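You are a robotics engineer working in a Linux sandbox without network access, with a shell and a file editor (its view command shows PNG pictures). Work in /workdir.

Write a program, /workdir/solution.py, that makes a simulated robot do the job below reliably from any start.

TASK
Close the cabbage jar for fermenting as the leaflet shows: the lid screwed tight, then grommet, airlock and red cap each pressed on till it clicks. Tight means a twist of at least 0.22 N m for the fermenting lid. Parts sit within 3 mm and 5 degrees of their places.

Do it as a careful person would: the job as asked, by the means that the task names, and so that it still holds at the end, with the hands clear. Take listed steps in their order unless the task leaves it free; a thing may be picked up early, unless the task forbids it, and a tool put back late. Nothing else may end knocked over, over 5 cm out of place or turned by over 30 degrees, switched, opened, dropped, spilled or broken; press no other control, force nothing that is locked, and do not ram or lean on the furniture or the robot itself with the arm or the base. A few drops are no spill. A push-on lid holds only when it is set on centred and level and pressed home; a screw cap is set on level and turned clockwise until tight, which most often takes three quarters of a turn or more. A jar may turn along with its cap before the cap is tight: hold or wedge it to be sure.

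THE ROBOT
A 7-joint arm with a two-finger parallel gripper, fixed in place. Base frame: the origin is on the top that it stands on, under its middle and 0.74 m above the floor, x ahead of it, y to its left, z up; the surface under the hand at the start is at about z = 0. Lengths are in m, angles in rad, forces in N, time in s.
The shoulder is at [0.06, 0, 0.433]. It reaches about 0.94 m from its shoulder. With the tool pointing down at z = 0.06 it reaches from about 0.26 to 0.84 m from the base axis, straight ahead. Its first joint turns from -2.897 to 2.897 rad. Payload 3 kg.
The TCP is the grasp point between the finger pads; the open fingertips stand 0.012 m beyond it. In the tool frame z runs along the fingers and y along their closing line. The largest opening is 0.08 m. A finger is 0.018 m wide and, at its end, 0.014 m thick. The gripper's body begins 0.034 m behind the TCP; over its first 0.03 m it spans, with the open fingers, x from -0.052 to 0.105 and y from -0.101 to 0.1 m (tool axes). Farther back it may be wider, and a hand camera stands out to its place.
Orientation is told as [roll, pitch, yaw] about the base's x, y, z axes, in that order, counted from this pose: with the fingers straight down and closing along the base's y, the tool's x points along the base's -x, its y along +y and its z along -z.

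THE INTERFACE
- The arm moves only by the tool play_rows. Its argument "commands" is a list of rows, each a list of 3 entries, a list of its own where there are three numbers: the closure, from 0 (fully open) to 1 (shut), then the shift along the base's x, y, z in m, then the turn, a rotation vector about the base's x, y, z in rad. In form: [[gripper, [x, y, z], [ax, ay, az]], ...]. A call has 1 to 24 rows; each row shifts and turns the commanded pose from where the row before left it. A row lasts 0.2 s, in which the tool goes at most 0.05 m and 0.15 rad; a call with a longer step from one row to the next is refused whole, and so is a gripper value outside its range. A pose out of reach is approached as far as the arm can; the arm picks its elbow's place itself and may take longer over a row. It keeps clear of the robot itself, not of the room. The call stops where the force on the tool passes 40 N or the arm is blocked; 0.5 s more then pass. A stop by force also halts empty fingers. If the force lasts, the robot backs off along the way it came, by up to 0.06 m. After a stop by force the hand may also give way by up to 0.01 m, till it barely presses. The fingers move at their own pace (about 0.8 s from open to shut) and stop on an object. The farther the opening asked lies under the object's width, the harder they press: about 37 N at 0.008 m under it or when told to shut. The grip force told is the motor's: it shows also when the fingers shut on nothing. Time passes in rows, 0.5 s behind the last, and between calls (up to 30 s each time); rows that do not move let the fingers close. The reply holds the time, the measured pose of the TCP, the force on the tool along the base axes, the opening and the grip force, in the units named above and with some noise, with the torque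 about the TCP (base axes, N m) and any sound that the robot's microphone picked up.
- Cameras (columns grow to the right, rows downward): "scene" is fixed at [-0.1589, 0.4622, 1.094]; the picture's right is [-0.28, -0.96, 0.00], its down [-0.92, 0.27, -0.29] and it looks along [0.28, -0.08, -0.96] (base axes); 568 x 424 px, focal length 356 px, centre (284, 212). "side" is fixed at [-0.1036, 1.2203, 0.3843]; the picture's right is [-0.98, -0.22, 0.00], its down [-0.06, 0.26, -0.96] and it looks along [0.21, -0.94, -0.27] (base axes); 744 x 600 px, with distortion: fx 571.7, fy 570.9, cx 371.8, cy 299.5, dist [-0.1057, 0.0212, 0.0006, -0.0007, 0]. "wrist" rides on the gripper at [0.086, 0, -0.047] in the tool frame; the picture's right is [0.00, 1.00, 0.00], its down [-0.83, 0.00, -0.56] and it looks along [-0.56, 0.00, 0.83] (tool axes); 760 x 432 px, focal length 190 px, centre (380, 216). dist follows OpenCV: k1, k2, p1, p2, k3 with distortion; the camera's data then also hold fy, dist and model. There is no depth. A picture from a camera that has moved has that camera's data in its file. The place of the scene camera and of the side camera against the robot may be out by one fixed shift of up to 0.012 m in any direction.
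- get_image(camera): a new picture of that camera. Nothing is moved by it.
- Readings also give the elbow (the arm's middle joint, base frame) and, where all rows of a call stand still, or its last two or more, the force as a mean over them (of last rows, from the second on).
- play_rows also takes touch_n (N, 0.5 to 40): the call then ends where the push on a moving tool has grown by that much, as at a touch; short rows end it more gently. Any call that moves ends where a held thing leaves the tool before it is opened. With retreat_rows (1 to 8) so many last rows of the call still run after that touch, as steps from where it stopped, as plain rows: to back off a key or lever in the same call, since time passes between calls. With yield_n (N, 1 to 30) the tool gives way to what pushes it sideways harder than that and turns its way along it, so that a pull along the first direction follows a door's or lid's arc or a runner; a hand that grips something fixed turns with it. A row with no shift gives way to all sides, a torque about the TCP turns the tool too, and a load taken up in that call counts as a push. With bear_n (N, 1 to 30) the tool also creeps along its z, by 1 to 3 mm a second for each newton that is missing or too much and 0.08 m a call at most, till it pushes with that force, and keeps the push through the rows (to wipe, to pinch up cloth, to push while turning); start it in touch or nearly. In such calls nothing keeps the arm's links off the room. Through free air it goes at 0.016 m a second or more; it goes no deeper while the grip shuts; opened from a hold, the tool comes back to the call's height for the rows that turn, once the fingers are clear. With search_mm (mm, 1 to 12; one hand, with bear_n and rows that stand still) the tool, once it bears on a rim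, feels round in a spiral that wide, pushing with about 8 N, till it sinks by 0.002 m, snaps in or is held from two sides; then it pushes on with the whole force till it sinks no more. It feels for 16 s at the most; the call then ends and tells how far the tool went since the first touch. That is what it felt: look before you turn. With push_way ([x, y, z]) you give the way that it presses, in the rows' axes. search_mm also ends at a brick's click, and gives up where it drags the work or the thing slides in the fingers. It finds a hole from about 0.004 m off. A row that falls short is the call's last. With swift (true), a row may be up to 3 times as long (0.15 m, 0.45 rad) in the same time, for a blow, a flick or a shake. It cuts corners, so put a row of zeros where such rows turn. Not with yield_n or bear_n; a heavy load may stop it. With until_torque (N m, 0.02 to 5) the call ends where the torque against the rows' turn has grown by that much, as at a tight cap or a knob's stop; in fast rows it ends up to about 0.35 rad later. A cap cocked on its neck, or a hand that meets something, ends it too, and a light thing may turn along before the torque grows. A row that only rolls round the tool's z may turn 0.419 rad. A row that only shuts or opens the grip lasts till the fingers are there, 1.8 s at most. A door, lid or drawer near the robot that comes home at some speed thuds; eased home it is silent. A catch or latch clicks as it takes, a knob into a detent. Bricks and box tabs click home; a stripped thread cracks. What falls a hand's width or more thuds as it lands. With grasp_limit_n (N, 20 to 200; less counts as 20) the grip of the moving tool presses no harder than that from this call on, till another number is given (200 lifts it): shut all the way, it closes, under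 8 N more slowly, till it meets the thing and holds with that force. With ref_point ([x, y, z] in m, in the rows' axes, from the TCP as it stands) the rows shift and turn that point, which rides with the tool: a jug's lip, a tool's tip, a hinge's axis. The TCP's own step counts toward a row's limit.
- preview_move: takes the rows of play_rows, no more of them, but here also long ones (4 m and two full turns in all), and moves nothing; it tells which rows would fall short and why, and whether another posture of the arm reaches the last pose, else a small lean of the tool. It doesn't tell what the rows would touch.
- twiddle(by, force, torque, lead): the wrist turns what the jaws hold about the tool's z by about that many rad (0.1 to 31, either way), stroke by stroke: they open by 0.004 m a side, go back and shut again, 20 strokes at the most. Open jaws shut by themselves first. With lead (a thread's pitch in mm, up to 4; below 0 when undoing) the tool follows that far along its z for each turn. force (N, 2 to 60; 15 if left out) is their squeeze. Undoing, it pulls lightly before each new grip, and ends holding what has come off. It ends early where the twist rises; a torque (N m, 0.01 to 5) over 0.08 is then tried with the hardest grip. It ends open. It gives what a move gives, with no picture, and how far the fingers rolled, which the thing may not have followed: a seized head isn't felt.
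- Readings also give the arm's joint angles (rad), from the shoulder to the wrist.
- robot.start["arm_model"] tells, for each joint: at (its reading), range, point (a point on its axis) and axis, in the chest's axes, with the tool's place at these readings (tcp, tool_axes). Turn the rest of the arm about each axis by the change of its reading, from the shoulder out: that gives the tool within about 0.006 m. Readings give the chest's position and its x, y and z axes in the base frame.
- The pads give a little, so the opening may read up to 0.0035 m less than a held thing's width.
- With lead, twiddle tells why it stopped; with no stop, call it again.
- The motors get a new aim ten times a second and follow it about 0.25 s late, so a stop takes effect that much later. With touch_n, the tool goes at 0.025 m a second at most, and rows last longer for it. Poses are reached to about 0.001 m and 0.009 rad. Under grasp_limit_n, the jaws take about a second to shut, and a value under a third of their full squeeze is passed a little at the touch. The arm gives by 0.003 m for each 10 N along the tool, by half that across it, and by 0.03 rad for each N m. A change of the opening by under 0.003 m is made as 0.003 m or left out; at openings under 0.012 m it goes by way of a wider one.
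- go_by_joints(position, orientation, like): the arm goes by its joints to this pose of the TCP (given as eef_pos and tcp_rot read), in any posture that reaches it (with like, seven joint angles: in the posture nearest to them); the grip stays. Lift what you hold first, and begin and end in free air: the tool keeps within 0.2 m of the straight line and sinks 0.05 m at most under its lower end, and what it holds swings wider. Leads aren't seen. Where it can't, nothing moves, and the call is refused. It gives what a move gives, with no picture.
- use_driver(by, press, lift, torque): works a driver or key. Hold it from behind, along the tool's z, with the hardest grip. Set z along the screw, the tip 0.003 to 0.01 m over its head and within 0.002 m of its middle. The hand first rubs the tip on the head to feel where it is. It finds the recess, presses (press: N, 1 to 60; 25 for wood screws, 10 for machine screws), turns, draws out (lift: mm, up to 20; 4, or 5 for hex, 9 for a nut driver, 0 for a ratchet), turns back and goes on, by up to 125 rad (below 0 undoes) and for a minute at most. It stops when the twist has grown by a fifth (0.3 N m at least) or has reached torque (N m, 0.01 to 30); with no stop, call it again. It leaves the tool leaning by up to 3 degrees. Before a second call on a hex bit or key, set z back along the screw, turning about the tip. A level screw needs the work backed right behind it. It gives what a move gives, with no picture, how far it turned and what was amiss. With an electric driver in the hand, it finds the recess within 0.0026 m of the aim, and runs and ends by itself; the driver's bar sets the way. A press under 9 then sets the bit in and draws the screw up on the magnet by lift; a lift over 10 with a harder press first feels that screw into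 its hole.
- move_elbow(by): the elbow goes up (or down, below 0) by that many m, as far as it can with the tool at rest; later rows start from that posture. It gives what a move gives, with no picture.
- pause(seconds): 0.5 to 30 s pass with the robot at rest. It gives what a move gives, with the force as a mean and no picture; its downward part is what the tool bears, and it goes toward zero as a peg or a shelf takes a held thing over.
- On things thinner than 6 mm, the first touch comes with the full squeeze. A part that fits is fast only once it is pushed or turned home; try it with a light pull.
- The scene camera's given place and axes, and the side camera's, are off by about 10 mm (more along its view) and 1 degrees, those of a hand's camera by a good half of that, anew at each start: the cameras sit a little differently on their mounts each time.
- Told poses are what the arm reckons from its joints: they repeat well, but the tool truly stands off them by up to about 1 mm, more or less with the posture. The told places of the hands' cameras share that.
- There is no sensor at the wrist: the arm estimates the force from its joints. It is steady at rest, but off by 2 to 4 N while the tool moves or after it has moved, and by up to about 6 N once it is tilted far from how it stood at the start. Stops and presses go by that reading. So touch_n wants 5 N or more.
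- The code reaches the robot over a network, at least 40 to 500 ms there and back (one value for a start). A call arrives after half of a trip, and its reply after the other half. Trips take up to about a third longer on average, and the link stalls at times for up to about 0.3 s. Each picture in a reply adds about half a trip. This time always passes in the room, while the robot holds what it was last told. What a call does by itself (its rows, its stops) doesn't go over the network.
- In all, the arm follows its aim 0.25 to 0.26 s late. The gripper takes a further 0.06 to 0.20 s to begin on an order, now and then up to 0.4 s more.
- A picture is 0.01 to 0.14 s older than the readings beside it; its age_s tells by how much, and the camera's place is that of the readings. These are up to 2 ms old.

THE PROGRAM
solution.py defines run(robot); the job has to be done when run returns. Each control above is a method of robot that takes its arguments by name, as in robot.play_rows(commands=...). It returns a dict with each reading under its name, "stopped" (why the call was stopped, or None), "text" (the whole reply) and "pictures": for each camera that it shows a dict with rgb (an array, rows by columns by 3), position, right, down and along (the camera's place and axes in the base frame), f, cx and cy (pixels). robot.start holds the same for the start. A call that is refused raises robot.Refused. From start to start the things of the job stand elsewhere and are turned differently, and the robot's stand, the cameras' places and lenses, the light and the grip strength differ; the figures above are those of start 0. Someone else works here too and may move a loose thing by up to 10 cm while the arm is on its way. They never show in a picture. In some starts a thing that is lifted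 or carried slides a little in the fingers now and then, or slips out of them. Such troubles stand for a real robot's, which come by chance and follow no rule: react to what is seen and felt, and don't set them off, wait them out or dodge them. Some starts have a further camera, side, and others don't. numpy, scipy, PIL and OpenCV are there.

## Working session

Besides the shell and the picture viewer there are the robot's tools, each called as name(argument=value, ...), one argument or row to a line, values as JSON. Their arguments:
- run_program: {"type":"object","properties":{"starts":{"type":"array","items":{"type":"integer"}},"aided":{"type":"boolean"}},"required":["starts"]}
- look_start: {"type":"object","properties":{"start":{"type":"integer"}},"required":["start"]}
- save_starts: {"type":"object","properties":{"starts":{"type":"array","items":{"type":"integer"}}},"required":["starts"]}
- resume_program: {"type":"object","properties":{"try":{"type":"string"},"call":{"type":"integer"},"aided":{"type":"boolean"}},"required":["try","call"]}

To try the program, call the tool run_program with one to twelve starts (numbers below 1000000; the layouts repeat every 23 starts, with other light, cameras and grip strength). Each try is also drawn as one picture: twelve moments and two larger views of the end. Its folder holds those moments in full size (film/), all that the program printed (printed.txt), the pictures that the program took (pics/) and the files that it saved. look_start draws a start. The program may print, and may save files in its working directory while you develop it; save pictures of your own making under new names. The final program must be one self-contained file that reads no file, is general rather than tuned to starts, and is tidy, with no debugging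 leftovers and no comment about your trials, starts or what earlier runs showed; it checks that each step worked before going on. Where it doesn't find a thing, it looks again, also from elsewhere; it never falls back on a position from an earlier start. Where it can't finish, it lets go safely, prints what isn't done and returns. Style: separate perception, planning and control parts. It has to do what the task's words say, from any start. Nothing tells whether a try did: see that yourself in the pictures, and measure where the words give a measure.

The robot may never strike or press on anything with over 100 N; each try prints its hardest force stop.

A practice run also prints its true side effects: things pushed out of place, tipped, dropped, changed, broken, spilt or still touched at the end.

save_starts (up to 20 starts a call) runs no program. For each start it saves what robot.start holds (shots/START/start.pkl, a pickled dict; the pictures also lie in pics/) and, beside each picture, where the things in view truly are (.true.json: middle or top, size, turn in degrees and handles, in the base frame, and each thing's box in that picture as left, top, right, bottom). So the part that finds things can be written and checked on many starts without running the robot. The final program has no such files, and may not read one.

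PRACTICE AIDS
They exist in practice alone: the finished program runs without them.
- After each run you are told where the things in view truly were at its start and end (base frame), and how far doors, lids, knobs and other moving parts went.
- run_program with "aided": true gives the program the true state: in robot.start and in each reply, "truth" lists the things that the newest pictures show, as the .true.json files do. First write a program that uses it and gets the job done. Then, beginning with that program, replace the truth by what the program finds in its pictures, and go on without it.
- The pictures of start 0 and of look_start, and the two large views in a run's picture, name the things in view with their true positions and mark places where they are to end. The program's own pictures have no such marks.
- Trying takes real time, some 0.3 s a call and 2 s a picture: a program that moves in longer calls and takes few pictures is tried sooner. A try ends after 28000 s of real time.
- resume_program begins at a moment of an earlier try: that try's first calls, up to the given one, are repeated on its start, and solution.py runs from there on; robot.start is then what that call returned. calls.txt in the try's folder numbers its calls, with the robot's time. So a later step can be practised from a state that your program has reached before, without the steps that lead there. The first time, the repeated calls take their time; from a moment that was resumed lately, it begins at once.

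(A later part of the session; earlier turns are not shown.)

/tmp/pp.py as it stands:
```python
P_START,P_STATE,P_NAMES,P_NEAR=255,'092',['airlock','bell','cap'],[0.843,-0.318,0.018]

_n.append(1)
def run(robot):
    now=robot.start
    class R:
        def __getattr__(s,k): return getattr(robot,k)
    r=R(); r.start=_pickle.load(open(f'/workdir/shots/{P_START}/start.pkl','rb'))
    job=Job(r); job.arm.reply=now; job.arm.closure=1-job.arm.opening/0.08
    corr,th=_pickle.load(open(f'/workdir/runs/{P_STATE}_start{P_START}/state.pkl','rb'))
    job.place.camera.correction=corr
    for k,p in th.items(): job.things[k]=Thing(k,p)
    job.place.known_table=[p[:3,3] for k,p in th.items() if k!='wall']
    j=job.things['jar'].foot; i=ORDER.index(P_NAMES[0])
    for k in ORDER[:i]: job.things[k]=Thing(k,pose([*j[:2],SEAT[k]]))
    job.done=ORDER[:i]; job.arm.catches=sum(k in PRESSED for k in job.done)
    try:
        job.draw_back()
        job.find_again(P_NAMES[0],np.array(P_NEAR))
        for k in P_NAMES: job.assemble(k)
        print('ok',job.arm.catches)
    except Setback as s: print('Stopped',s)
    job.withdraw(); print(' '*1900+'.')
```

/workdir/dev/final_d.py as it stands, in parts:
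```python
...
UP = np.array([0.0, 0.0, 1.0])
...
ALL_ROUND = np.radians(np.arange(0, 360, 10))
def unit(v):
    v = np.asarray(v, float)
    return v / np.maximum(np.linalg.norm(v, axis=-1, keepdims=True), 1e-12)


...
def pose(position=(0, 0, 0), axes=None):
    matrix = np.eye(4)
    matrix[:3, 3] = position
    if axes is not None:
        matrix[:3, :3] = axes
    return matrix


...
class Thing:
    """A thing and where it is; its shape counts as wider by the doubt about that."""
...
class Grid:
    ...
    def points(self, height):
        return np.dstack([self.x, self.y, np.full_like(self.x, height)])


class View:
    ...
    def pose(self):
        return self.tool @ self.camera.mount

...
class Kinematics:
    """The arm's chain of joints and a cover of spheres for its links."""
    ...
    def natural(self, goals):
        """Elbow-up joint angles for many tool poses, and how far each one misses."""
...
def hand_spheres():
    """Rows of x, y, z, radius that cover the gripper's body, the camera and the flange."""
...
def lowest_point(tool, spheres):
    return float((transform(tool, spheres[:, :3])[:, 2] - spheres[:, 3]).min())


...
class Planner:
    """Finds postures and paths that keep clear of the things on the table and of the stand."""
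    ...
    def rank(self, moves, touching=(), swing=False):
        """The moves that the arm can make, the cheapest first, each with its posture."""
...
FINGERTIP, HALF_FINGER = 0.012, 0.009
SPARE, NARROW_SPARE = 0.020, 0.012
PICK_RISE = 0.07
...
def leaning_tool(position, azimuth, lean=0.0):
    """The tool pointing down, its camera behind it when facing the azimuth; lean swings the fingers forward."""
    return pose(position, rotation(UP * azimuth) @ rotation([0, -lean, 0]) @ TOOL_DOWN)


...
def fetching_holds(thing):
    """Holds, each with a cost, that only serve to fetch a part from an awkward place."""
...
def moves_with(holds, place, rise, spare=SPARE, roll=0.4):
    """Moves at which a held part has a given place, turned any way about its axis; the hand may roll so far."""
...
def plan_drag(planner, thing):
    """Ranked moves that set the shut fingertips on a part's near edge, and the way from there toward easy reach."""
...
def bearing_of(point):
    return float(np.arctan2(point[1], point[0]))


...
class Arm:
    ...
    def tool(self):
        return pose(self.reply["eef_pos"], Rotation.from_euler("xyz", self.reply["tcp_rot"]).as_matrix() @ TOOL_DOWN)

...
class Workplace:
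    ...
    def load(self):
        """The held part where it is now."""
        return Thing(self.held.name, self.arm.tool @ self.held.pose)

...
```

```bash
cd /workdir; cat src/c_kin.py src/c_plan.py; sed -n 1,120p src/a_world.py
```

```text
# =============================================================================
# Planning
# =============================================================================

class Kinematics:
    """The arm's chain of joints and a cover of spheres for its links."""

    MARGINS = np.array([0.045, 0.045, 0.045, 0.015, 0.045, 0.045, 0.045])  # kept from the joints' limits

    def __init__(self, start):
        model = start["arm_model"]
        chest = pose(start["chest position"], Rotation.from_matrix(np.array(start["chest axes"]).T).as_matrix())
        self.reference = np.array(model["at"])
        self.low, self.high = np.array(model["range"]).T
        self.points = transform(chest, model["point"])
        self.axes = unit(np.array(model["axis"]) @ chest[:3, :3].T)
        self.tool = chest @ pose(model["tcp"], Rotation.from_matrix(np.array(model["tool_axes"]).T).as_matrix())
        self.shoulder = self.points[0]
        self.cross = np.array([np.cross(np.eye(3), axis) for axis in self.axes])
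        self.cover = self._cover_links()

    def _cover_links(self):
        """Spheres (link, centre, radius) around elbow, forearm and wrist."""
        elbow, wrist, tcp = self.points[3], self.points[4], self.tool[:3, 3]
        across_elbow, forearm, across_wrist, along_tool = self.axes[3:]
        spheres = [(3, elbow + s * across_elbow, 0.065) for s in (-0.05, 0.05)]
        spheres += [(4, wrist - s * forearm, 0.062) for s in (0.22, 0.28, 0.34)]
        spheres += [(4, wrist - s * forearm + 0.08 * across_wrist, 0.048) for s in (0, 0.05, 0.10, 0.15)]
        spheres += [(5, wrist + s * across_wrist, 0.055) for s in (0, 0.04)]
        spheres += [(5, tcp - s * along_tool, 0.052) for s in (0.17, 0.21, 0.25)]
        links, centres, radii = zip(*spheres)
        return np.array(links), np.array(centres), np.array(radii)

    def links(self, joints):
        """For each row of joint angles, how each link has moved from the reference posture."""
        change = np.atleast_2d(joints) - self.reference
        sine, versine = np.sin(change)[..., None, None], 1 - np.cos(change)[..., None, None]
        steps = np.tile(np.eye(4), change.shape + (1, 1))
        steps[..., :3, :3] += sine * self.cross + versine * (self.cross @ self.cross)
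        steps[..., :3, 3] = self.points - np.einsum("njab,jb->nja", steps[..., :3, :3], self.points)
        for joint in range(1, 7):
            steps[:, joint] = steps[:, joint - 1] @ steps[:, joint]
        return steps

    def forward(self, joints):
        return self.links(joints)[:, 6] @ self.tool

    def link_spheres(self, joints):
        index, centres, radii = self.cover
        moved = self.links(joints)[:, index]
        return np.einsum("nsab,sb->nsa", moved[..., :3, :3], centres) + moved[..., :3, 3], radii

    def solve(self, goals, seeds, rounds=40, settle=0.0, upright=True):
        """Joint angles for many tool poses at once, and how far each one misses (m).

        With settle, the arm's spare freedom keeps it off its limits and, if upright, its elbow up.
        """
        goals = np.reshape(goals, (-1, 4, 4))
        low, high = self.low + self.MARGINS, self.high - self.MARGINS
        joints = np.clip(np.broadcast_to(seeds, (len(goals), 7)), low, high)
        for round_ in range(rounds + 1):
            links = self.links(joints)
            tools = links[:, 6] @ self.tool
            turn = rotation_vector(goals[:, :3, :3] @ tools[:, :3, :3].transpose(0, 2, 1))
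            error = np.c_[goals[:, :3, 3] - tools[:, :3, 3], 0.25 * turn]
            miss = np.linalg.norm(error, axis=1)
            if round_ == rounds or (not settle and miss.max() < 1e-5):
                return joints, miss
            axes = np.einsum("njab,jb->nja", links[..., :3, :3], self.axes)
            points = np.einsum("njab,jb->nja", links[..., :3, :3], self.points) + links[..., :3, 3]
            jacobian = np.concatenate([np.cross(axes, tools[:, None, :3, 3] - points), 0.25 * axes], 2)
            wish = np.zeros_like(joints)
            if settle and round_ < rounds - 6:
                if upright:
                    wish[:, 2] = -joints[:, 2]
                    wish[:, 4] = -0.2 * joints[:, 4]
                wish += 3 * (np.maximum(low + 0.25 - joints, 0) - np.maximum(joints - high + 0.25, 0))
                wish *= settle
            step = self._step(jacobian, error, wish, miss)
            free = ~(((joints <= low) & (step < 0)) | ((joints >= high) & (step > 0)))
            if not free.all():
                step = self._step(jacobian * free[..., None], error, wish * free, miss)
            step *= np.minimum(1, 0.4 / np.maximum(np.abs(step).max(1, keepdims=True), 1e-9))
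            joints = np.clip(joints + step, low, high)

    @staticmethod
    def _step(jacobian, error, wish, miss):
        damping = (1e-5 + 0.03 * miss)[:, None, None] * np.eye(6)
        rest = error - np.einsum("nje,nj->ne", jacobian, wish)
        weights = np.linalg.solve(jacobian.transpose(0, 2, 1) @ jacobian + damping, rest[..., None])
        return wish + (jacobian @ weights)[..., 0]

    def natural(self, goals):
        """Elbow-up joint angles for many tool poses, and how far each one misses."""
        goals = np.reshape(goals, (-1, 4, 4))
        wrists = goals[:, :3, 3] - 0.2 * goals[:, :3, 2] - self.shoulder
        seeds = np.tile([0.0, 0.3, 0.0, 2.1, 0.0, 0.74, 0.0], (len(goals), 1))
        seeds[:, 0] = np.arctan2(wrists[:, 1], wrists[:, 0])
        seeded = self.forward(seeds)
        for seed, start, goal in zip(seeds, seeded, goals):
            left = (turn_onto(start[:3, 2], goal[:3, 2]) @ start[:3, :3]).T @ goal[:3, :3]
            middle = (self.low[6] + self.high[6]) / 2
            seed[6] = middle + (np.arctan2(left[1, 0], left[0, 0]) - middle + np.pi) % (2 * np.pi) - np.pi
        return self.solve(goals, seeds, settle=0.3)

    def slack(self, joints):
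        """How far the joint nearest to a limit is from it."""
        return np.minimum(joints - self.low, self.high - joints).min(-1)


def hand_spheres():
    """Rows of x, y, z, radius that cover the gripper's body, the camera and the flange."""
    spheres = [(x, y, -0.044, 0.010) for x in (-0.011, 0.011) for y in np.linspace(-0.093, 0.093, 13)]
    spheres += [(0, y, -0.070, 0.030) for y in np.linspace(-0.074, 0.074, 7)]
    spheres += [(x, y, -0.092, 0.018) for x in (-0.015, 0.015) for y in np.linspace(-0.087, 0.087, 7)]
    spheres += [(-0.042, y, z, 0.013) for y in (-0.011, 0.011) for z in (-0.054, -0.077)]
    spheres += [(0.092, 0, -0.057, 0.020), (0.068, 0, -0.073, 0.012), (0.047, 0, -0.085, 0.012)]
    spheres += [(0, y, -0.122, 0.026) for y in (-0.076, 0.076)] + [(0, 0, -0.125, 0.048)]
    return np.array(spheres)


def finger_spheres(openings):
    """For each opening, rows of x, y, z, radius that cover both fingers."""
    spheres = [(x, 0.007, z, 0.007) for x in (-0.003, 0.003) for z in (0.005, -0.005)]
    spheres += [(0, 0.014, -0.017, 0.012), (0, 0.017, -0.028, 0.012)]
    spheres += [(x, y, 0.011, 0.001) for x in (-0.008, 0.008) for y in (0.001, 0.013)]
    finger = spheres + np.reshape(openings, (-1, 1, 1)) * (0, 0.5, 0, 0)
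    return np.hstack([finger, finger * (1, -1, 1, 1)])


def lowest_point(tool, spheres):
    return float((transform(tool, spheres[:, :3])[:, 2] - spheres[:, 3]).min())


def part_spheres(name):
    """Small spheres along the rims of a round part, in its own axes."""
    spheres = []
    for _, outer, bottom, top in TUBES[name]:
        size = min(0.004, (top - bottom) / 2)
        for height in np.linspace(bottom + size, top - size, 1 + int((top - bottom) / 0.012)):
            ring = circle(outer - size, height, int(np.clip(outer / 0.003, 4, 24)))
            spheres.append(np.c_[ring, np.full(len(ring), size)])
    return np.vstack(spheres)


@dataclass(eq=False)
class Move:
    """A tool pose to work at, entered in a straight line from `rise` above it and `back` behind the fingers."""
    tool: np.ndarray
    opening: float
    rise: float = 0.0
    cost: float = 0.0
    hold: object = None
    back: float = 0.0
    entry_joints: np.ndarray = None

    @property
    def way_out(self):
        return UP * self.rise - self.tool[:3, 2] * self.back

    @property
    def entry(self):
        return shifted(self.tool, self.way_out)


class Planner:
    """Finds postures and paths that keep clear of the things on the table and of the stand."""

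    LEAST_ROOM = 0.003
    TRANSIT_ROOM, DROOP_ROOM = 0.025, 0.05  # the latter for the gasket, which may hang lower than it was seen
    # Changes of the seven joints that lead from the usual posture to one with the wrist swung round,
    # and to one with the elbow swung out, which reaches nearer to the shoulder.
    WRIST_SWINGS = [(0, 0, 0, 0, roll, 0.6, -roll) for roll in (-2.6, -1.8, 1.8, 2.6)]
    ELBOW_SWINGS = [(-1.1 * side, -0.5, 1.4 * side, -0.1, 1.1 * side, 0.4, -0.75 * side) for side in (-1, 1)]

    def __init__(self, kinematics, things):
        self.arm = kinematics
        self.things = things
        self.body = hand_spheres()
        self.bumps = []  # tool poses that the hand has failed to get to

    def supposing(self, thing):
        """A planner for the same table with one thing placed anew."""
        return Planner(self.arm, {**self.things, thing.name: thing})

    def distance(self, points, skip=()):
        distances = [thing_distance(points, thing) for name, thing in self.things.items() if name not in skip]
        return np.min(distances + [stand_distance(points), box_distance(points, PLATE_GUARD)], axis=0)

    def _sweep(self, tools, spheres, skip=(), table_weight=1.0):
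        centres = spheres[..., :3] @ tools[:, :3, :3].transpose(0, 2, 1) + tools[:, None, :3, 3]
        shoulder = np.linalg.norm(centres - self.arm.shoulder, axis=-1) - SHOULDER_RADIUS
        around = np.minimum(self.distance(centres, skip), shoulder) - spheres[..., 3]
        return np.minimum(around, table_weight * (centres[..., 2] - spheres[..., 3])).min(1)

    def _tool_room(self, tools, openings, touching=()):
        """Free room around the hand. At work, the fingers may come near the table and what they touch."""
        fingers = self._sweep(tools, finger_spheres(openings), touching, 4.0 if touching else 1.0)
        return np.minimum(self._sweep(tools, self.body, table_weight=1.5), fingers * (2 if touching else 1))

    def _link_room(self, joints):
        centres, radii = self.arm.link_spheres(joints)
        return (np.minimum(self.distance(centres), centres[..., 2]) - radii).min(1)

    def carry_room(self, tools, opening, held):
        """Free room around the hand and what it holds."""
        room = self._tool_room(tools, opening)
        if held is None:
            return room
        load = part_spheres(held.name)
        load[:, :3] = transform(held.pose, load[:, :3])
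        return np.minimum(room, self._sweep(tools, load))

    def _transit_room(self, joints, opening, held):
        return np.minimum(self.carry_room(self.arm.forward(joints), opening, held), self._link_room(joints))

    def rank(self, moves, touching=(), swing=False):
        """The moves that the arm can make, the cheapest first, each with its posture."""
        moves, room = np.array(moves, object), np.full(len(moves), np.inf)
        for share in np.linspace(0, 1, 5):
            if len(moves):
                tools = np.array([shifted(move.tool, share * move.way_out) for move in moves])
                room = np.minimum(room, self._tool_room(tools, [move.opening for move in moves], touching))
                moves, room = moves[room >= self.LEAST_ROOM], room[room >= self.LEAST_ROOM]
        if not len(moves):
            return []
        tools = [move.tool for move in moves]
        usual, miss = self.arm.natural(tools)
        ranked = self._feasible(moves, room, usual, miss)
        too_near = not ranked and usual[:, 3].max() > self.arm.high[3] - 0.06
        for change in self.WRIST_SWINGS * swing + self.ELBOW_SWINGS * bool(too_near):
            joints, miss = self.arm.solve(tools, usual + change, settle=0.1, upright=False)
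            ranked += self._feasible(moves, room, joints, miss, surcharge=1.0)
        for move, bump in product(ranked, self.bumps):
            shift, turn = pose_gap(move.tool, bump)
            move.cost += 5 * np.exp(-shift @ shift / 0.06 ** 2 - turn @ turn / 0.8 ** 2)
        return sorted(ranked, key=lambda move: move.cost)

    def _feasible(self, moves, room, joints, miss, surcharge=0.0):
        """The moves that these postures serve, each charged for being cramped, stretched or near a joint's limit."""
        raised, raised_miss = self.arm.solve([move.entry for move in moves], joints, rounds=15)
        room = np.minimum(room, np.minimum(self._link_room(joints), self._link_room(raised)) - 0.005)
        slack = np.minimum(self.arm.slack(joints), self.arm.slack(raised))
        stretch = np.maximum(1.0 - np.minimum(joints[:, 3], raised[:, 3]), 0)
        costs = (3 * np.maximum(1 - room / 0.018, 0) ** 2 + 2 * np.maximum(1 - slack / 0.25, 0) ** 2 + 3 * stretch
                 + 0.3 * np.abs(joints[:, 2]) + 0.15 * np.abs(joints[:, 4]) + surcharge)
        good = (np.maximum(miss, raised_miss) < 3e-4) & (room >= self.LEAST_ROOM)
        good &= np.abs(raised - joints).max(1) < 0.7
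        return [replace(move, cost=move.cost + cost, entry_joints=posture)
                for move, cost, posture in zip(moves[good], costs[good], raised[good])]

    def route(self, start, goal, opening, held=None, variant=0):
        """Postures that lead from one posture to another with room to spare, or None; each variant differs."""
        ends = np.array([start, goal])
        end_room = self._transit_room(ends, opening, held)
        end_room = np.minimum(0.7 * end_room, end_room - 0.001)
        ample = self.DROOP_ROOM if held and held.name == "gasket" and variant < 2 else self.TRANSIT_ROOM

        def clear(a, b):
            postures = np.linspace(a, b, 4 + int(np.abs(b - a).max() / 0.025))
            away = np.linalg.norm(postures[:, None] - ends, axis=2)
            wanted = np.minimum((end_room + 0.035 * away).min(1), ample)
            return all((self._transit_room(postures[i::4], opening, held) >= wanted[i::4]).all() for i in range(4))

        tools = self.arm.forward(ends)
        outward = (tools[:, :3, 3] - self.arm.shoulder) * (1, 1, 0)
        pulls = {0: (0, 0.5, 1), 1: (1,)}.get(variant, ())
        for pull, height in product(pulls, np.arange(0.08, 0.5, 0.04)):
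            steps = pull * (EASY_REACH * unit(outward) - outward) + np.outer((height - tools[:, 2, 3]).clip(0), UP)
            raised = self.arm.solve([shifted(tool, step) for tool, step in zip(tools, steps)], ends)[0]
            path = [start, *raised[np.linalg.norm(steps, axis=1) > 0.002], goal]
            if all(clear(a, b) for a, b in pairwise(path)):
                return path[1:]
        return self._explore(start, goal, clear, np.random.default_rng(variant))

    def _explore(self, start, goal, clear, random):
        """Grows a tree of clear paths from each end until the two meet."""
        trees = [[[start]], [[goal]]]
        for round_ in range(400):
            grown, other = trees[round_ % 2], trees[1 - round_ % 2]
            aim = start + random.uniform() * (goal - start) + random.normal((0, -0.3, 0, -0.3, 0, 0, 0), 0.5)
            aim = aim.clip(self.arm.low + 0.1, self.arm.high - 0.1)
            branch = min(grown, key=lambda path: np.linalg.norm(path[-1] - aim))
            tip = branch[-1] + (aim - branch[-1]) * min(1, 0.6 / np.linalg.norm(aim - branch[-1]))
            if clear(branch[-1], tip):
                grown.append(branch + [tip])
                across = min(other, key=lambda path: np.linalg.norm(path[-1] - tip))
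                if clear(tip, across[-1]):
                    path = grown[-1] + across[::-1]
                    return self._shortened(path[::-1] if round_ % 2 else path, clear)
        return None

    def _shortened(self, path, clear):
        """The postures of a path after its first, without those that can be left out."""
        if len(path) == 1:
            return []
        farthest = next(index for index in range(len(path) - 1, 0, -1) if index == 1 or clear(path[0], path[index]))
        return [path[farthest]] + self._shortened(path[farthest:], clear)


# Round things as stacked tubes (inner radius, outer radius, bottom, top) along their own z.
TUBES = {
    "jar": [(0.060, 0.0625, 0, 0.150), (0.060, 0.072, 0.126, 0.131), (0, 0.060, 0, 0.092)],
    "follower": [(0, 0.0575, 0, 0.006), (0, 0.008, 0.006, 0.045)],
    "weight": [(0.0088, 0.045, 0.002, 0.013), (0.0088, 0.0193, 0.013, 0.028)],
    "gasket": [(0.065, 0.072, 0.001, 0.0045)],
    "lid": [(0.0083, 0.0697, 0, 0.021), (0.0083, 0.0192, 0.021, 0.0372)],
    "grommet": [(0.005, 0.0078, 0.002, 0.011), (0.005, 0.0125, 0.011, 0.0178)],
    "airlock": [(0, 0.0047, 0, 0.018), (0, 0.0178, 0.018, 0.078)],
    "bell": [(0, 0.0105, 0.0005, 0.035)],
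    "cap": [(0, 0.021, 0.001, 0.012)],
}
# Other things as boxes (lower corner, upper corner) in their own axes; the wall's are the leaflet's.
BOXES = {
    "block": [((-0.060, -0.025, 0), (0.060, 0.025, 0.024))],
    "rest": [((-0.085, -0.050, 0), (0.085, 0.050, 0.004)),
             ((-0.045, -0.070, 0), (-0.035, 0.070, 0.016)),
             ((0.035, -0.070, 0), (0.045, 0.070, 0.016))],
    "leaflet": [((-0.21, -0.0965, 0), (0.21, 0.0965, 0.265))],
    "wall": [((-3, 0.18, -1), (3, 1, 0.6))],
}
# The leaflet's face leans back from the front of its box to a ridge at this y.
LEAFLET_RIDGE = 0.056
# The robot's own stand: plate and foot, then pedestal, column and camera pole as (x, y, tube).
STAND_BOXES = [((-0.195, -0.120, 0.07), (0.146, 0.220, 0.10)), ((-0.095, -0.095, 0.10), (0.10, 0.095, 0.19))]
STAND_TUBES = [(0, 0, (0, 0.12, 0, 0.07)), (0.06, 0, (0, 0.075, 0.1, 0.38)), (-0.16, 0.19, (0, 0.045, 0.1, 1.3))]
SHOULDER_RADIUS = 0.12
# The plate with the margin that the robot keeps from its edges.
PLATE_GUARD = (-0.206, -0.131, 0.07), (0.157, 0.231, 0.10)
# A finger as boxes: half width, inner and outer face from the pad, and extent along the tool's z.
FINGER_BOXES = [(0.0095, -0.001, 0.0145, -0.010, 0.0125), (0.011, 0.002, 0.027, -0.034, -0.008)]

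ORDER = ["follower", "weight", "gasket", "lid", "grommet", "airlock", "bell", "cap"]
# Height of each part's lower end over the table once it is in its place.
SEAT = {"follower": 0.092, "weight": 0.0975, "gasket": 0.130, "lid": 0.134,
        "grommet": 0.162, "airlock": 0.163, "bell": 0.190, "cap": 0.231}
INSIDE = ("follower", "weight")
HOLLOW = ("bell", "cap")
REST_HEIGHT = 0.016
BLOCK_HOLE_FLOOR = 0.006
FARTHEST, EASY_REACH = 1.05, 0.47


def length_of(name):
    return max(tube[3] for tube in TUBES[name])


def radius_of(name):
    return max(tube[1] for tube in TUBES[name])


@dataclass(eq=False)
class Thing:
    """A thing and where it is; its shape counts as wider by the doubt about that."""
    name: str
    pose: np.ndarray
    doubt: float = 0.0
    squash: np.ndarray = field(default_factory=lambda: np.eye(3))  # how a grip deforms it, in its own axes

    @property
    def foot(self):
        return self.pose[:3, 3]

    @property
    def axis(self):
        return self.pose[:3, 2]

    @property
    def middle(self):
        return self.foot + (self.axis * length_of(self.name) / 2 if self.name in TUBES else 0)


def stands_upright(thing):
    return tilt_of(thing.pose) < 0.9


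def distance_aside(a, b):
    return float(np.linalg.norm((a.middle - b.middle)[:2]))


def box_corners(box):
    return np.array(np.meshgrid(*np.transpose(box))).reshape(3, -1).T


def leaflet_face():
    (left, front, _), (right, _, top) = BOXES["leaflet"][0]
    return np.array([[left, front, 0], [right, front, 0], [right, LEAFLET_RIDGE, top], [left, LEAFLET_RIDGE, top]])


def tube_distance(points, tube):
    inner, outer, bottom, top = tube
    radius = np.hypot(points[..., 0], points[..., 1])
    across = np.maximum(radius - outer, inner - radius) if inner else radius - outer
    along = np.maximum(points[..., 2] - top, bottom - points[..., 2])
    return np.hypot(np.maximum(across, 0), np.maximum(along, 0)) + np.minimum(np.maximum(across, along), 0)


def box_distance(points, box):
    beyond = np.maximum(box[0] - points, points - box[1])
    return np.linalg.norm(np.maximum(beyond, 0), axis=-1) + np.minimum(beyond.max(-1), 0)


def thing_distance(points, thing):
    local = transform(inverse(thing.pose), points)
    if thing.name in TUBES:
        distance = np.min([tube_distance(local, tube) for tube in TUBES[thing.name]], axis=0)
    else:
        distance = np.min([box_distance(local, box) for box in BOXES[thing.name]], axis=0)
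    if thing.name == "leaflet":
        foot, _, _, ridge = leaflet_face()
        distance = np.maximum(distance, (local - foot) @ unit(np.cross([1, 0, 0], ridge - foot)))
    return distance - thing.doubt


def stand_distance(points):
    distances = [box_distance(points, box) for box in STAND_BOXES]
    distances += [tube_distance(points - [x, y, 0], tube) for x, y, tube in STAND_TUBES]
    return np.min(distances, axis=0)
```

```bash
cd /workdir; ls runs/117_start361/pics/*.png | sed 's/.*\///' | tr '\n' ' '; echo; python3 - <<'E'
import json,glob,os
for f in sorted(glob.glob('runs/117_start361/pics/*_wrist.json')):
    d=json.load(open(f))
    n=int(os.path.basename(f)[:3])
    if 180<n<330: print(n, {k:(v if not isinstance(v,list) else [round(x,3) for x in v]) for k,v in d.items() if k in('position','along','clock','time')})
E
```

```text
000_scene.png 000_side.png 000_wrist.png 003_wrist.png 007_wrist.png 010_wrist.png 014_wrist.png 017_wrist.png 024_wrist.png 027_wrist.png 031_wrist.png 034_wrist.png 038_wrist.png 042_wrist.png 047_wrist.png 057_wrist.png 063_wrist.png 074_wrist.png 079_wrist.png 084_wrist.png 090_wrist.png 094_wrist.png 099_wrist.png 105_wrist.png 111_wrist.png 118_wrist.png 121_wrist.png 135_wrist.png 139_wrist.png 146_wrist.png 153_wrist.png 158_wrist.png 172_wrist.png 176_wrist.png 181_wrist.png 186_wrist.png 191_wrist.png 195_wrist.png 201_wrist.png 206_wrist.png 212_wrist.png 217_wrist.png 230_wrist.png 234_wrist.png 239_wrist.png 248_wrist.png 254_wrist.png 258_wrist.png 268_wrist.png 272_wrist.png 278_wrist.png 282_wrist.png 288_wrist.png 300_wrist.png 306_wrist.png 313_wrist.png 319_wrist.png 326_wrist.png 331_wrist.png 334_wrist.png 338_wrist.png 341_wrist.png 344_wrist.png 347_wrist.png 361_wrist.png 365_wrist.png 371_wrist.png 377_wrist.png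 386_wrist.png 392_wrist.png 407_wrist.png 411_wrist.png 436_wrist.png 442_wrist.png 448_wrist.png 452_wrist.png 464_wrist.png 468_wrist.png 497_wrist.png 508_wrist.png 516_wrist.png 520_wrist.png 534_wrist.png 539_wrist.png 571_wrist.png 577_wrist.png 587_wrist.png 591_wrist.png 604_wrist.png 608_wrist.png 613_wrist.png 628_wrist.png 635_wrist.png 646_wrist.png 652_wrist.png 656_wrist.png 667_wrist.png 671_wrist.png 
181 {'position': [0.526, -0.247, 0.284], 'along': [0.178, 0.333, -0.926]}
186 {'position': [0.571, -0.108, 0.173], 'along': [-0.054, -0.378, -0.924]}
191 {'position': [0.49, -0.159, 0.173], 'along': [0.359, -0.12, -0.926]}
195 {'position': [0.526, -0.247, 0.174], 'along': [0.174, 0.33, -0.928]}
201 {'position': [0.634, -0.226, 0.147], 'along': [-0.482, 0.289, -0.827]}
206 {'position': [0.634, -0.227, 0.077], 'along': [-0.48, 0.296, -0.826]}
212 {'position': [0.419, -0.241, 0.249], 'along': [-0.487, 0.287, -0.825]}
217 {'position': [0.418, -0.24, 0.234], 'along': [-0.487, 0.287, -0.825]}
230 {'position': [0.343, -0.122, 0.274], 'along': [0.003, -0.384, -0.923]}
234 {'position': [0.279, -0.234, 0.275], 'along': [0.329, 0.187, -0.925]}
239 {'position': [0.58, -0.085, 0.141], 'along': [0.191, 0.524, -0.83]}
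248 {'position': [0.58, -0.085, 0.071], 'along': [0.191, 0.524, -0.83]}
254 {'position': [0.249, -0.253, 0.279], 'along': [0.549, -0.099, -0.83]}
258 {'position': [0.246, -0.254, 0.229], 'along': [0.576, -0.071, -0.814]}
268 {'position': [0.344, -0.122, 0.275], 'along': [0.002, -0.38, -0.925]}
272 {'position': [0.28, -0.234, 0.275], 'along': [0.324, 0.189, -0.927]}
278 {'position': [0.343, -0.122, 0.275], 'along': [0.002, -0.377, -0.926]}
282 {'position': [0.28, -0.233, 0.275], 'along': [0.324, 0.189, -0.927]}
288 {'position': [0.44, -0.245, 0.267], 'along': [-0.228, 0.584, -0.779]}
300 {'position': [0.439, -0.247, 0.194], 'along': [-0.234, 0.596, -0.769]}
306 {'position': [0.258, -0.262, 0.277], 'along': [0.57, -0.012, -0.822]}
313 {'position': [0.342, -0.123, 0.275], 'along': [0.001, -0.379, -0.925]}
319 {'position': [0.278, -0.234, 0.274], 'along': [0.329, 0.19, -0.925]}
326 {'position': [0.391, -0.139, 0.425], 'along': [-0.242, -0.291, -0.925]}
```

```bash
cd /workdir; python3 - <<'E'
from PIL import Image, ImageDraw
ns=[268,272,278,282,288,300,306,313,319]
W,H=507,288
im=Image.new('RGB',(3*W,3*H))
for i,n in enumerate(ns):
    a=Image.open(f'runs/117_start361/pics/{n:03d}_wrist.png').convert('RGB').resize((W,H))
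    ImageDraw.Draw(a).text((5,5),str(n),fill='yellow')
    im.paste(a,((i%3)*W,(i//3)*H))
im.save('/tmp/m361.png')
E
```

```text
(no output)
```

View /tmp/m361.png

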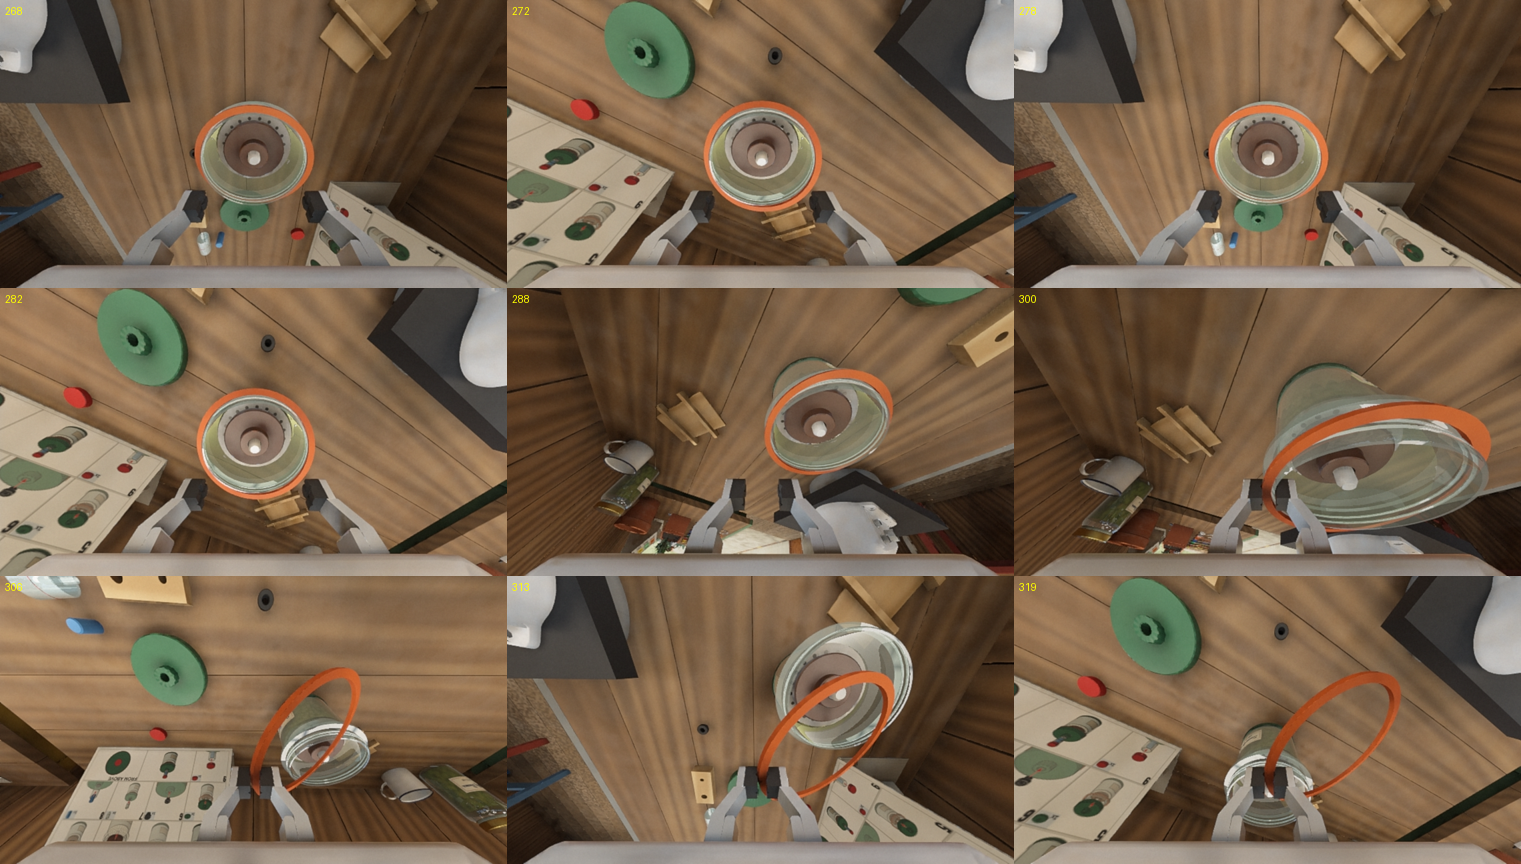

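```bash
cd /workdir; cat > solution.py <<'E'
import numpy as np
def run(robot):
    s = robot.start
    print("tcp", np.round(s["eef_pos"], 3), "force", s["contact_force"], "width", s["gripper_width"], "stopped", s.get("stopped"))
    for cam in ("scene", "side", "wrist"):
        try:
            r = robot.get_image(camera=cam)
        except Exception as e:
            print(cam, e); continue
        for t in r.get("truth", []):
            if any(k in str(t) for k in ("cabbage jar", "jar gasket")):
                print(cam, str(t)[:200])
E
```

```text
(no output)
```

resume_program(
  try="117_start361",
  call=266,
  aided=true,
)

```text
start 361: the program ran to its end; ended at 431 s after 3 calls; force stops 0; side effects: kraut gasket is still touched; picture: runs/118_start361/film.png
truly, at the start (base frame, m): cabbage jar middle [0.343, -0.195, 0.075], turned -14.0 degrees; cabbage follower middle [0.261, 0.049, 0.023], turned -170.0 degrees; stoneware weight middle [0.204, 0.201, 0.014], turned 27.0 degrees; jar gasket middle [0.545, 0.02, 0.018], turned -124.0 degrees; airlock bell middle [0.24, -0.548, 0.018], turned 114.0 degrees; fermenting lid middle [0.32, -0.435, 0.019], turned 101.0 degrees; lid grommet middle [0.208, -0.247, 0.009], turned 110.0 degrees; airlock body middle [0.187, -0.56, 0.018], turned 2.0 degrees; airlock cap middle [0.489, -0.538, 0.006], turned -121.0 degrees; airlock block middle [0.184, -0.425, 0.012], turned -93.0 degrees; sauerkraut leaflet middle [0.642, -0.543, 0.133], turned -90.0 degrees
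truly, at the end (base frame, m): cabbage jar middle [0.431, -0.143, 0.075], turned -14.0 degrees; cabbage follower middle [0.431, -0.14, 0.115], turned 151.0 degrees; stoneware weight middle [0.431, -0.14, 0.111], turned -33.0 degrees; jar gasket middle [0.356, -0.189, 0.174], turned 153.0 degrees; airlock bell middle [0.24, -0.548, 0.018], turned 114.0 degrees; fermenting lid middle [0.32, -0.435, 0.019], turned 101.0 degrees; lid grommet middle [0.208, -0.247, 0.009], turned 110.0 degrees; airlock body middle [0.187, -0.56, 0.018], turned 2.0 degrees; airlock cap middle [0.489, -0.538, 0.006], turned -121.0 degrees; gasket rest middle [0.545, 0.02, 0.008], turned -124.0 degrees; airlock block middle [0.184, -0.425, 0.012], turned -93.0 degrees
tcp [ 0.402 -0.166  0.225] force [0.0, 0.0, 0.1] width 0.0073 stopped None
scene {'name': 'cabbage jar', 'centre': [0.431, -0.143, 0.075], 'size': [0.144, 0.144, 0.15], 'yaw': -14.0, 'tilt': 0, 'foot_top_z': [0.0, 0.15]}
scene {'name': 'jar gasket', 'centre': [0.356, -0.189, 0.174], 'size': [0.145, 0.145, 0.004], 'yaw': 153.0, 'tilt': 41, 'foot_top_z': [0.107, 0.241]}
side {'name': 'cabbage jar', 'centre': [0.431, -0.143, 0.075], 'size': [0.144, 0.144, 0.15], 'yaw': -14.0, 'tilt': 0, 'foot_top_z': [0.0, 0.15]}
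side {'name': 'jar gasket', 'centre': [0.356, -0.189, 0.174], 'size': [0.145, 0.145, 0.004], 'yaw': 153.0, 'tilt': 41, 'foot_top_z': [0.107, 0.241]}
wrist {'name': 'cabbage jar', 'centre': [0.431, -0.143, 0.075], 'size': [0.144, 0.144, 0.15], 'yaw': -14.0, 'tilt': 0, 'foot_top_z': [0.0, 0.15]}
wrist {'name': 'jar gasket', 'centre': [0.356, -0.189, 0.174], 'size': [0.145, 0.145, 0.004], 'yaw': 153.0, 'tilt': 41, 'foot_top_z': [0.106, 0.241]}
```

```bash
cd /workdir; cp dev/final_d.py solution.py; sed -n 60,175p runs/117_start360/calls.txt | tr '\n' ';' | cut -c1-4000; echo; cat src/d_arm.py; cat dev/mk.sh dev/res.sh; ls shots | tr '\n' ' '
```

```text
60 108.3 s get_image;61 109.5 s play_rows;62 111.2 s play_rows;63 112.2 s play_rows;64 112.3 s get_image;65 113.5 s play_rows;66 114.3 s play_rows;67 115.2 s play_rows;68 116.0 s play_rows;69 120.9 s play_rows;70 123.1 s play_rows;71 124.1 s play_rows;72 128.1 s play_rows;73 129.5 s play_rows;74 131.4 s go_by_joints;75 133.3 s go_by_joints;76 134.3 s play_rows;77 134.5 s get_image;78 136.4 s go_by_joints;79 138.2 s go_by_joints;80 139.3 s play_rows;81 139.4 s get_image;82 141.9 s play_rows;83 144.0 s go_by_joints;84 146.0 s go_by_joints;85 147.0 s play_rows;86 147.2 s get_image;87 148.4 s play_rows;88 151.0 s play_rows;89 152.3 s play_rows;90 154.3 s go_by_joints;91 156.2 s go_by_joints;92 157.3 s play_rows;93 157.4 s get_image;94 159.3 s go_by_joints;95 161.2 s go_by_joints;96 162.2 s play_rows;97 162.3 s get_image;98 165.0 s go_by_joints;99 167.2 s go_by_joints;100 168.2 s play_rows;101 168.3 s get_image;102 170.1 s go_by_joints;103 171.8 s go_by_joints;104 172.8 s play_rows;105 172.9 s get_image;106 174.7 s go_by_joints;107 176.4 s go_by_joints;108 177.5 s play_rows;109 177.6 s get_image;110 183.5 s go_by_joints;111 185.4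 s go_by_joints;112 187.4 s go_by_joints;113 188.4 s play_rows;114 188.6 s get_image;115 190.3 s go_by_joints;116 192.0 s go_by_joints;117 193.0 s play_rows;118 193.2 s get_image;119 194.9 s go_by_joints;120 196.6 s go_by_joints;121 197.6 s play_rows;122 197.8 s get_image;123 210.8 s play_rows;124 213.1 s go_by_joints;125 215.2 s go_by_joints;126 216.1 s play_rows;127 217.1 s play_rows;128 217.3 s get_image;129 219.2 s go_by_joints;130 221.0 s go_by_joints;131 222.1 s play_rows;132 222.2 s get_image;133 225.0 s go_by_joints;134 227.2 s go_by_joints;135 228.2 s play_rows;136 228.3 s get_image;137 230.1 s go_by_joints;138 231.8 s go_by_joints;139 232.8 s play_rows;140 232.9 s get_image;141 234.7 s go_by_joints;142 236.3 s go_by_joints;143 237.4 s play_rows;144 237.5 s get_image;145 243.4 s go_by_joints;146 245.3 s go_by_joints;147 247.2 s go_by_joints;148 248.3 s play_rows;149 248.4 s get_image;150 250.1 s go_by_joints;151 251.8 s go_by_joints;152 252.8 s play_rows;153 253.0 s get_image;154 254.7 s go_by_joints;155 256.4 s go_by_joints;156 257.4 s play_rows;157 257.5 s get_image;158 271.1 s play_rows;159 273.4 s go_by_joints;160 275.5 s go_by_joints;161 276.6 s play_rows;162 276.7 s get_image;163 278.6 s go_by_joints;164 280.4 s go_by_joints;165 281.5 s play_rows;166 281.6 s get_image;167 284.4 s go_by_joints;168 286.6 s go_by_joints;169 287.7 s play_rows;170 287.9 s get_image;171 289.6 s go_by_joints;172 291.3 s go_by_joints;173 292.3 s play_rows;174 292.5 s get_image;175 294.2 s go_by_joints;

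# =============================================================================
# Control
# =============================================================================

class Setback(Exception):
    """A step did not go as planned; the job looks again and retries it."""


class Arm:
    """Moves the robot and keeps its newest readings."""

    FULL_OPENING = 0.08
    STILL = np.zeros(3), np.zeros(3)

    def __init__(self, robot):
        self.robot = robot
        self.reply = robot.start
        self.closure = 1 - self.opening / self.FULL_OPENING
        self.catches = 0  # push fits heard to snap in, less those heard to pop out

    @property
    def tool(self):
        return pose(self.reply["eef_pos"], Rotation.from_euler("xyz", self.reply["tcp_rot"]).as_matrix() @ TOOL_DOWN)

    @property
    def joints(self):
        return np.array(self.reply["joint angles"])

    @property
    def opening(self):
        return self.reply["gripper_width"]

    @property
    def force(self):
        return np.array(self.reply.get("mean force", self.reply["contact_force"]))

    def _listen(self, reply):
        heard = str(reply.get("heard", ""))
        self.catches += heard.count("snap") + heard.count("click") - heard.count("pop")
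        return reply

    def _order(self, control, **arguments):
        """Calls one of the robot's moving controls and tells why it was stopped, if it was."""
        try:
            return self._note(control(**arguments))
        except self.robot.Refused as refusal:
            raise Setback(f"the robot refused a move ({refusal})") from refusal

    def _note(self, reply):
        """Keeps a move's readings and tells why it was stopped, if it was."""
        self.reply = self._listen(reply)
        if "left the tool" in (reply["stopped"] or ""):
            raise Setback("it has slipped out of the fingers")
        return reply["stopped"]

    def picture(self):
        """A picture of the hand camera, taken at rest."""
        self.hold(2)
        return self._listen(self.robot.get_image(camera="wrist"))["pictures"]["wrist"]

    # --- moving ---

    def play(self, steps, **options):
        """Plays (shift, turn) steps and tells why they were stopped, if they were."""
        rows = [[float(np.clip(self.closure, 0, 1)), list(map(float, shift)), list(map(float, turn))]
                for shift, turn in steps]
        for first in range(0, len(rows), 24):
            if self._order(self.robot.play_rows, commands=rows[first:first + 24], **options):
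                break
        return self.reply["stopped"]

    def hold(self, rows=1, **options):
        return self.play([self.STILL] * rows, **options)

    def line(self, goal, step=0.01, **options):
        shift, turn = pose_gap(self.tool, goal)
        count = int(max(1, np.ceil(np.linalg.norm(shift) / step), np.ceil(np.linalg.norm(turn) / 0.08)))
        return self.play([(shift / count, turn / count)] * count, **options)

    def is_at(self, goal, within, turned):
        shift, turn = pose_gap(self.tool, goal)
        return np.linalg.norm(shift) < within and np.linalg.norm(turn) < turned

    def settle(self, goal, within=0.0004):
        """Small corrections until the tool stands at the goal."""
        for _ in range(4):
            if self.is_at(goal, within, 0.008):
                return
            if self.line(goal, step=0.006):
                raise Setback("the hand met something")
        if not self.is_at(goal, 0.003, 0.05):
            raise Setback("the hand does not get there")

    def lift(self, height):
        return self.line(shifted(self.tool, UP * height), step=0.005)

    def feel_down(self, goal):
        """Down to a pose, or until the hand feels something; it goes gently over the last stretch."""
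        if self.tool[2, 3] - goal[2, 3] > 0.014 and self.line(shifted(goal, UP * 0.010), step=0.003, touch_n=7):
            return True
        return bool(self.line(goal, step=0.001, touch_n=6))

    def swing(self, joints, tool):
        """Goes joint by joint to a posture with the tool at the given pose; tells whether the arm agreed."""
        angles = Rotation.from_matrix(tool[:3, :3] @ TOOL_DOWN).as_euler("xyz")
        try:
            reply = self.robot.go_by_joints(position=tool[:3, 3].tolist(), orientation=angles.tolist(),
                                            like=np.asarray(joints).tolist())
        except self.robot.Refused:
            return False
        if self._note(reply):
            raise Setback("the arm was stopped on its way")
        return True

    # --- gripping, pressing and twisting ---

    def open_to(self, width):
        closure = 1 - np.clip(width, 0, self.FULL_OPENING) / self.FULL_OPENING
        if abs(closure - self.closure) > 0.01:
            self.closure = closure
            self.hold()

    def grips(self, width):
        """Whether the pads press on something of about this width."""
        return self.reply["finger_force"] > 1.5 and self.opening > 0.4 * width

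    def grip(self, width, squeeze):
        """Shuts to a little under a width, and farther until the pads press."""
        first = min(width, self.opening) - squeeze
        for asked in first - 0.0035 * np.arange(6):
            with suppress(Setback):  # rubber that gives way is reported as lost
                self.open_to(asked)
                self.hold(2)
            if self.reply["finger_force"] > 3:
                break

    def press(self, most):
        """Presses down in small steps until something clicks or the push is at its most, and eases off.

        The arm tends outward under a push, so each step leads inward a little and yields to any side load.
        """
        way = 0.0008 * (-UP - 0.15 * unit(self.tool[:3, 3] * (1, 1, 0)))
        self.hold(3)
        idle, catches, gone = self.force, self.catches, np.zeros(3)
        for _ in range(24):
            load = self.force - idle
            if self.catches != catches or load[2] > most:
                break
            step = way + 0.0001 * load * (1, 1, 0)
            if self.play([(step, np.zeros(3))] + [self.STILL] * 2):
                return
            gone += step
        for _ in range(2):
            self.play([(-gone / 6, np.zeros(3))] * 3)

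    def twist(self, angle, squeeze=15, torque=0.36):
        """Turns a screw cap clockwise, or back, stroke by stroke; tells whether the twist rose to the torque."""
        lead = float(np.copysign(4, angle))
        stopped = self._order(self.robot.twiddle, by=angle, force=squeeze, torque=torque, lead=lead)
        self.closure = 1 - self.opening / self.FULL_OPENING
        if self.reply["finger_force"] > 1.5:
            self.open_to(self.opening + SPARE)
        return "rose to the torque" in (stopped or "")


#!/bin/bash
# "mk.sh" builds the plain program, "mk.sh log" adds development logging
cd /workdir
if [ "$1" = log ]; then cat src/*.py dev/truth.py dev/log.py $2 > solution.py; else cat src/*.py > solution.py; fi
python3 -c "import ast;ast.parse(open('solution.py').read())"; wc -l solution.py
#!/bin/bash
# res.sh START STATE_RUN "['names']" "[near]"
cd /workdir; echo "P_START,P_STATE,P_NAMES,P_NEAR=$1,'$2',$3,$4" > /tmp/pp.py; cat dev/probe_resume.py >> /tmp/pp.py; dev/mk.sh log /tmp/pp.py
0 1 10 11 12 13 14 15 16 17 18 19 2 20 200 202 206 208 209 21 214 215 216 22 255 3 4 5 6 7 70 8 9 
```

save_starts(
  starts=[360,255],
)

```text
shots/360: start.pkl, pics/000_scene.true.json, pics/000_wrist.true.json, pics/000_side.true.json
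shots/255: start.pkl, pics/000_scene.true.json, pics/000_wrist.true.json, pics/000_side.true.json
```

```bash
cd /workdir; cat > /tmp/far.py <<'E'
import pickle, sys, time, numpy as np
exec(open('/workdir/solution.py').read())
s=pickle.load(open('shots/360/start.pkl','rb'))
k=Kinematics(s)
print('shoulder',k.shoulder,k.points[1], 'ranges',np.round(np.c_[k.low,k.high],2).tolist())
print(len(ALL_ROUND))
d=unit(np.array([0.787,0.426,0]))
for R in np.arange(0.82,0.91,0.01):
    th=Thing('weight',pose(k.shoulder*(1,1,0)+d*R))
    p=Planner(k,{'weight':th})
    g=p.rank(moves_with(fetching_holds(th), th.pose, PICK_RISE, NARROW_SPARE),['weight'])
    m,way=plan_drag(p,th)
    print(round(R,3),len(g),len(m), (np.round(m[0].cost,2), np.round(m[0].entry_joints,2), np.round(np.degrees(np.arccos(-m[0].tool[2,2])))) if m else None)
# max reach of the fingertip corner at z=0.013
for lean in range(30,95,5):
    for sgn in (1,-1):
        best=None
        for R in np.arange(0.78,0.90,0.002):
            spot=k.shoulder*(1,1,0)+d*R+UP*0.013
            az=bearing_of(d)+(0 if sgn>0 else np.pi)
            t=leaning_tool(spot,az,np.radians(lean*sgn))@pose([-HALF_FINGER*sgn,0,-FINGERTIP])
            j,miss=k.natural([t])
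            if miss[0]<3e-4: best=(round(R,3),np.round(j[0],2), round(lowest_point(t,hand_spheres()),3))
        print(lean*sgn,best)
E
python3 /tmp/far.py
```

```text
shoulder [ 5.99999988e-02 -1.12000000e-04  4.33100000e-01] [ 5.99999988e-02 -1.12000000e-04  4.33100000e-01] ranges [[-2.86, 2.86], [-1.73, 1.73], [-2.86, 2.86], [0.1, 3.04], [-2.86, 2.86], [-0.58, 3.12], [-3.65, 2.08]]
36
0.82 131 531 (np.float64(0.0), array([ 0.49,  1.24,  0.01,  1.21,  0.01,  0.34, -0.04]), np.float64(20.0))
0.83 99 465 (np.float64(0.0), array([ 0.49,  1.28,  0.01,  1.14,  0.01,  0.38, -0.04]), np.float64(20.0))
0.84 64 318 (np.float64(0.01), array([ 0.48,  1.3 ,  0.02,  1.2 ,  0.02,  0.13, -3.2 ]), np.float64(30.0))
0.85 31 284 (np.float64(0.01), array([ 0.49,  1.33,  0.02,  1.12,  0.02,  0.17, -3.2 ]), np.float64(30.0))
0.86 0 213 (np.float64(0.01), array([ 0.47,  1.39,  0.04,  1.11,  0.01, -0.06, -3.21]), np.float64(40.0))
0.87 0 143 (np.float64(0.23), array([ 0.48,  1.43,  0.04,  1.03,  0.02, -0.01, -3.22]), np.float64(40.0))
0.88 0 100 (np.float64(0.85), array([ 0.48,  1.48,  0.03,  0.93,  0.04,  0.04, -3.23]), np.float64(40.0))
0.89 0 10 (np.float64(2.56), array([ 0.49,  1.55,  0.02,  0.8 ,  0.04,  0.1 , -3.22]), np.float64(40.0))
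0.9 0 0 None
0.91 0 0 None
30 (np.float64(0.844), array([ 0.5 ,  1.66, -0.  ,  0.55,  0.  ,  0.41,  0.  ]), 0.011)
-30 (np.float64(0.844), array([ 0.5 ,  1.66, -0.  ,  0.55,  0.  ,  0.41, -3.14]), 0.041)
35 (np.float64(0.85), array([ 0.5 ,  1.68, -0.  ,  0.54,  0.  ,  0.3 ,  0.  ]), 0.002)
-35 (np.float64(0.85), array([ 0.5 ,  1.68, -0.  ,  0.54,  0.  ,  0.3 , -3.14]), 0.035)
40 (np.float64(0.852), array([ 0.5 ,  1.68, -0.  ,  0.6 , -0.  ,  0.17,  0.  ]), -0.007)
-40 (np.float64(0.852), array([ 0.5 ,  1.68, -0.  ,  0.59,  0.  ,  0.17, -3.14]), 0.029)
45 (np.float64(0.85), array([ 0.5 ,  1.67, -0.  ,  0.68, -0.  ,  0.01,  0.  ]), -0.017)
-45 (np.float64(0.85), array([ 0.5 ,  1.67,  0.  ,  0.68,  0.  ,  0.01, -3.14]), 0.023)
50 (np.float64(0.846), array([ 0.5 ,  1.67, -0.  ,  0.72,  0.  , -0.12,  0.  ]), -0.026)
-50 (np.float64(0.846), array([ 0.5 ,  1.67,  0.  ,  0.72, -0.  , -0.12, -3.14]), 0.017)
55 (np.float64(0.838), array([ 0.5 ,  1.68, -0.  ,  0.78,  0.  , -0.27,  0.  ]), -0.035)
-55 (np.float64(0.838), array([ 0.5 ,  1.68,  0.  ,  0.78, -0.  , -0.27, -3.14]), 0.011)
60 (np.float64(0.826), array([ 0.5 ,  1.68, -0.  ,  0.84,  0.  , -0.42, -0.  ]), -0.044)
-60 (np.float64(0.826), array([ 0.5 ,  1.68, -0.  ,  0.84, -0.  , -0.42, -3.14]), 0.004)
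65 None
-65 None
70 None
-70 None
75 None
-75 None
80 None
-80 None
85 None
-85 None
90 None
-90 None
```

```bash
cd /workdir; cmp solution.py dev/final_d.py && echo same
```

```text
same
```

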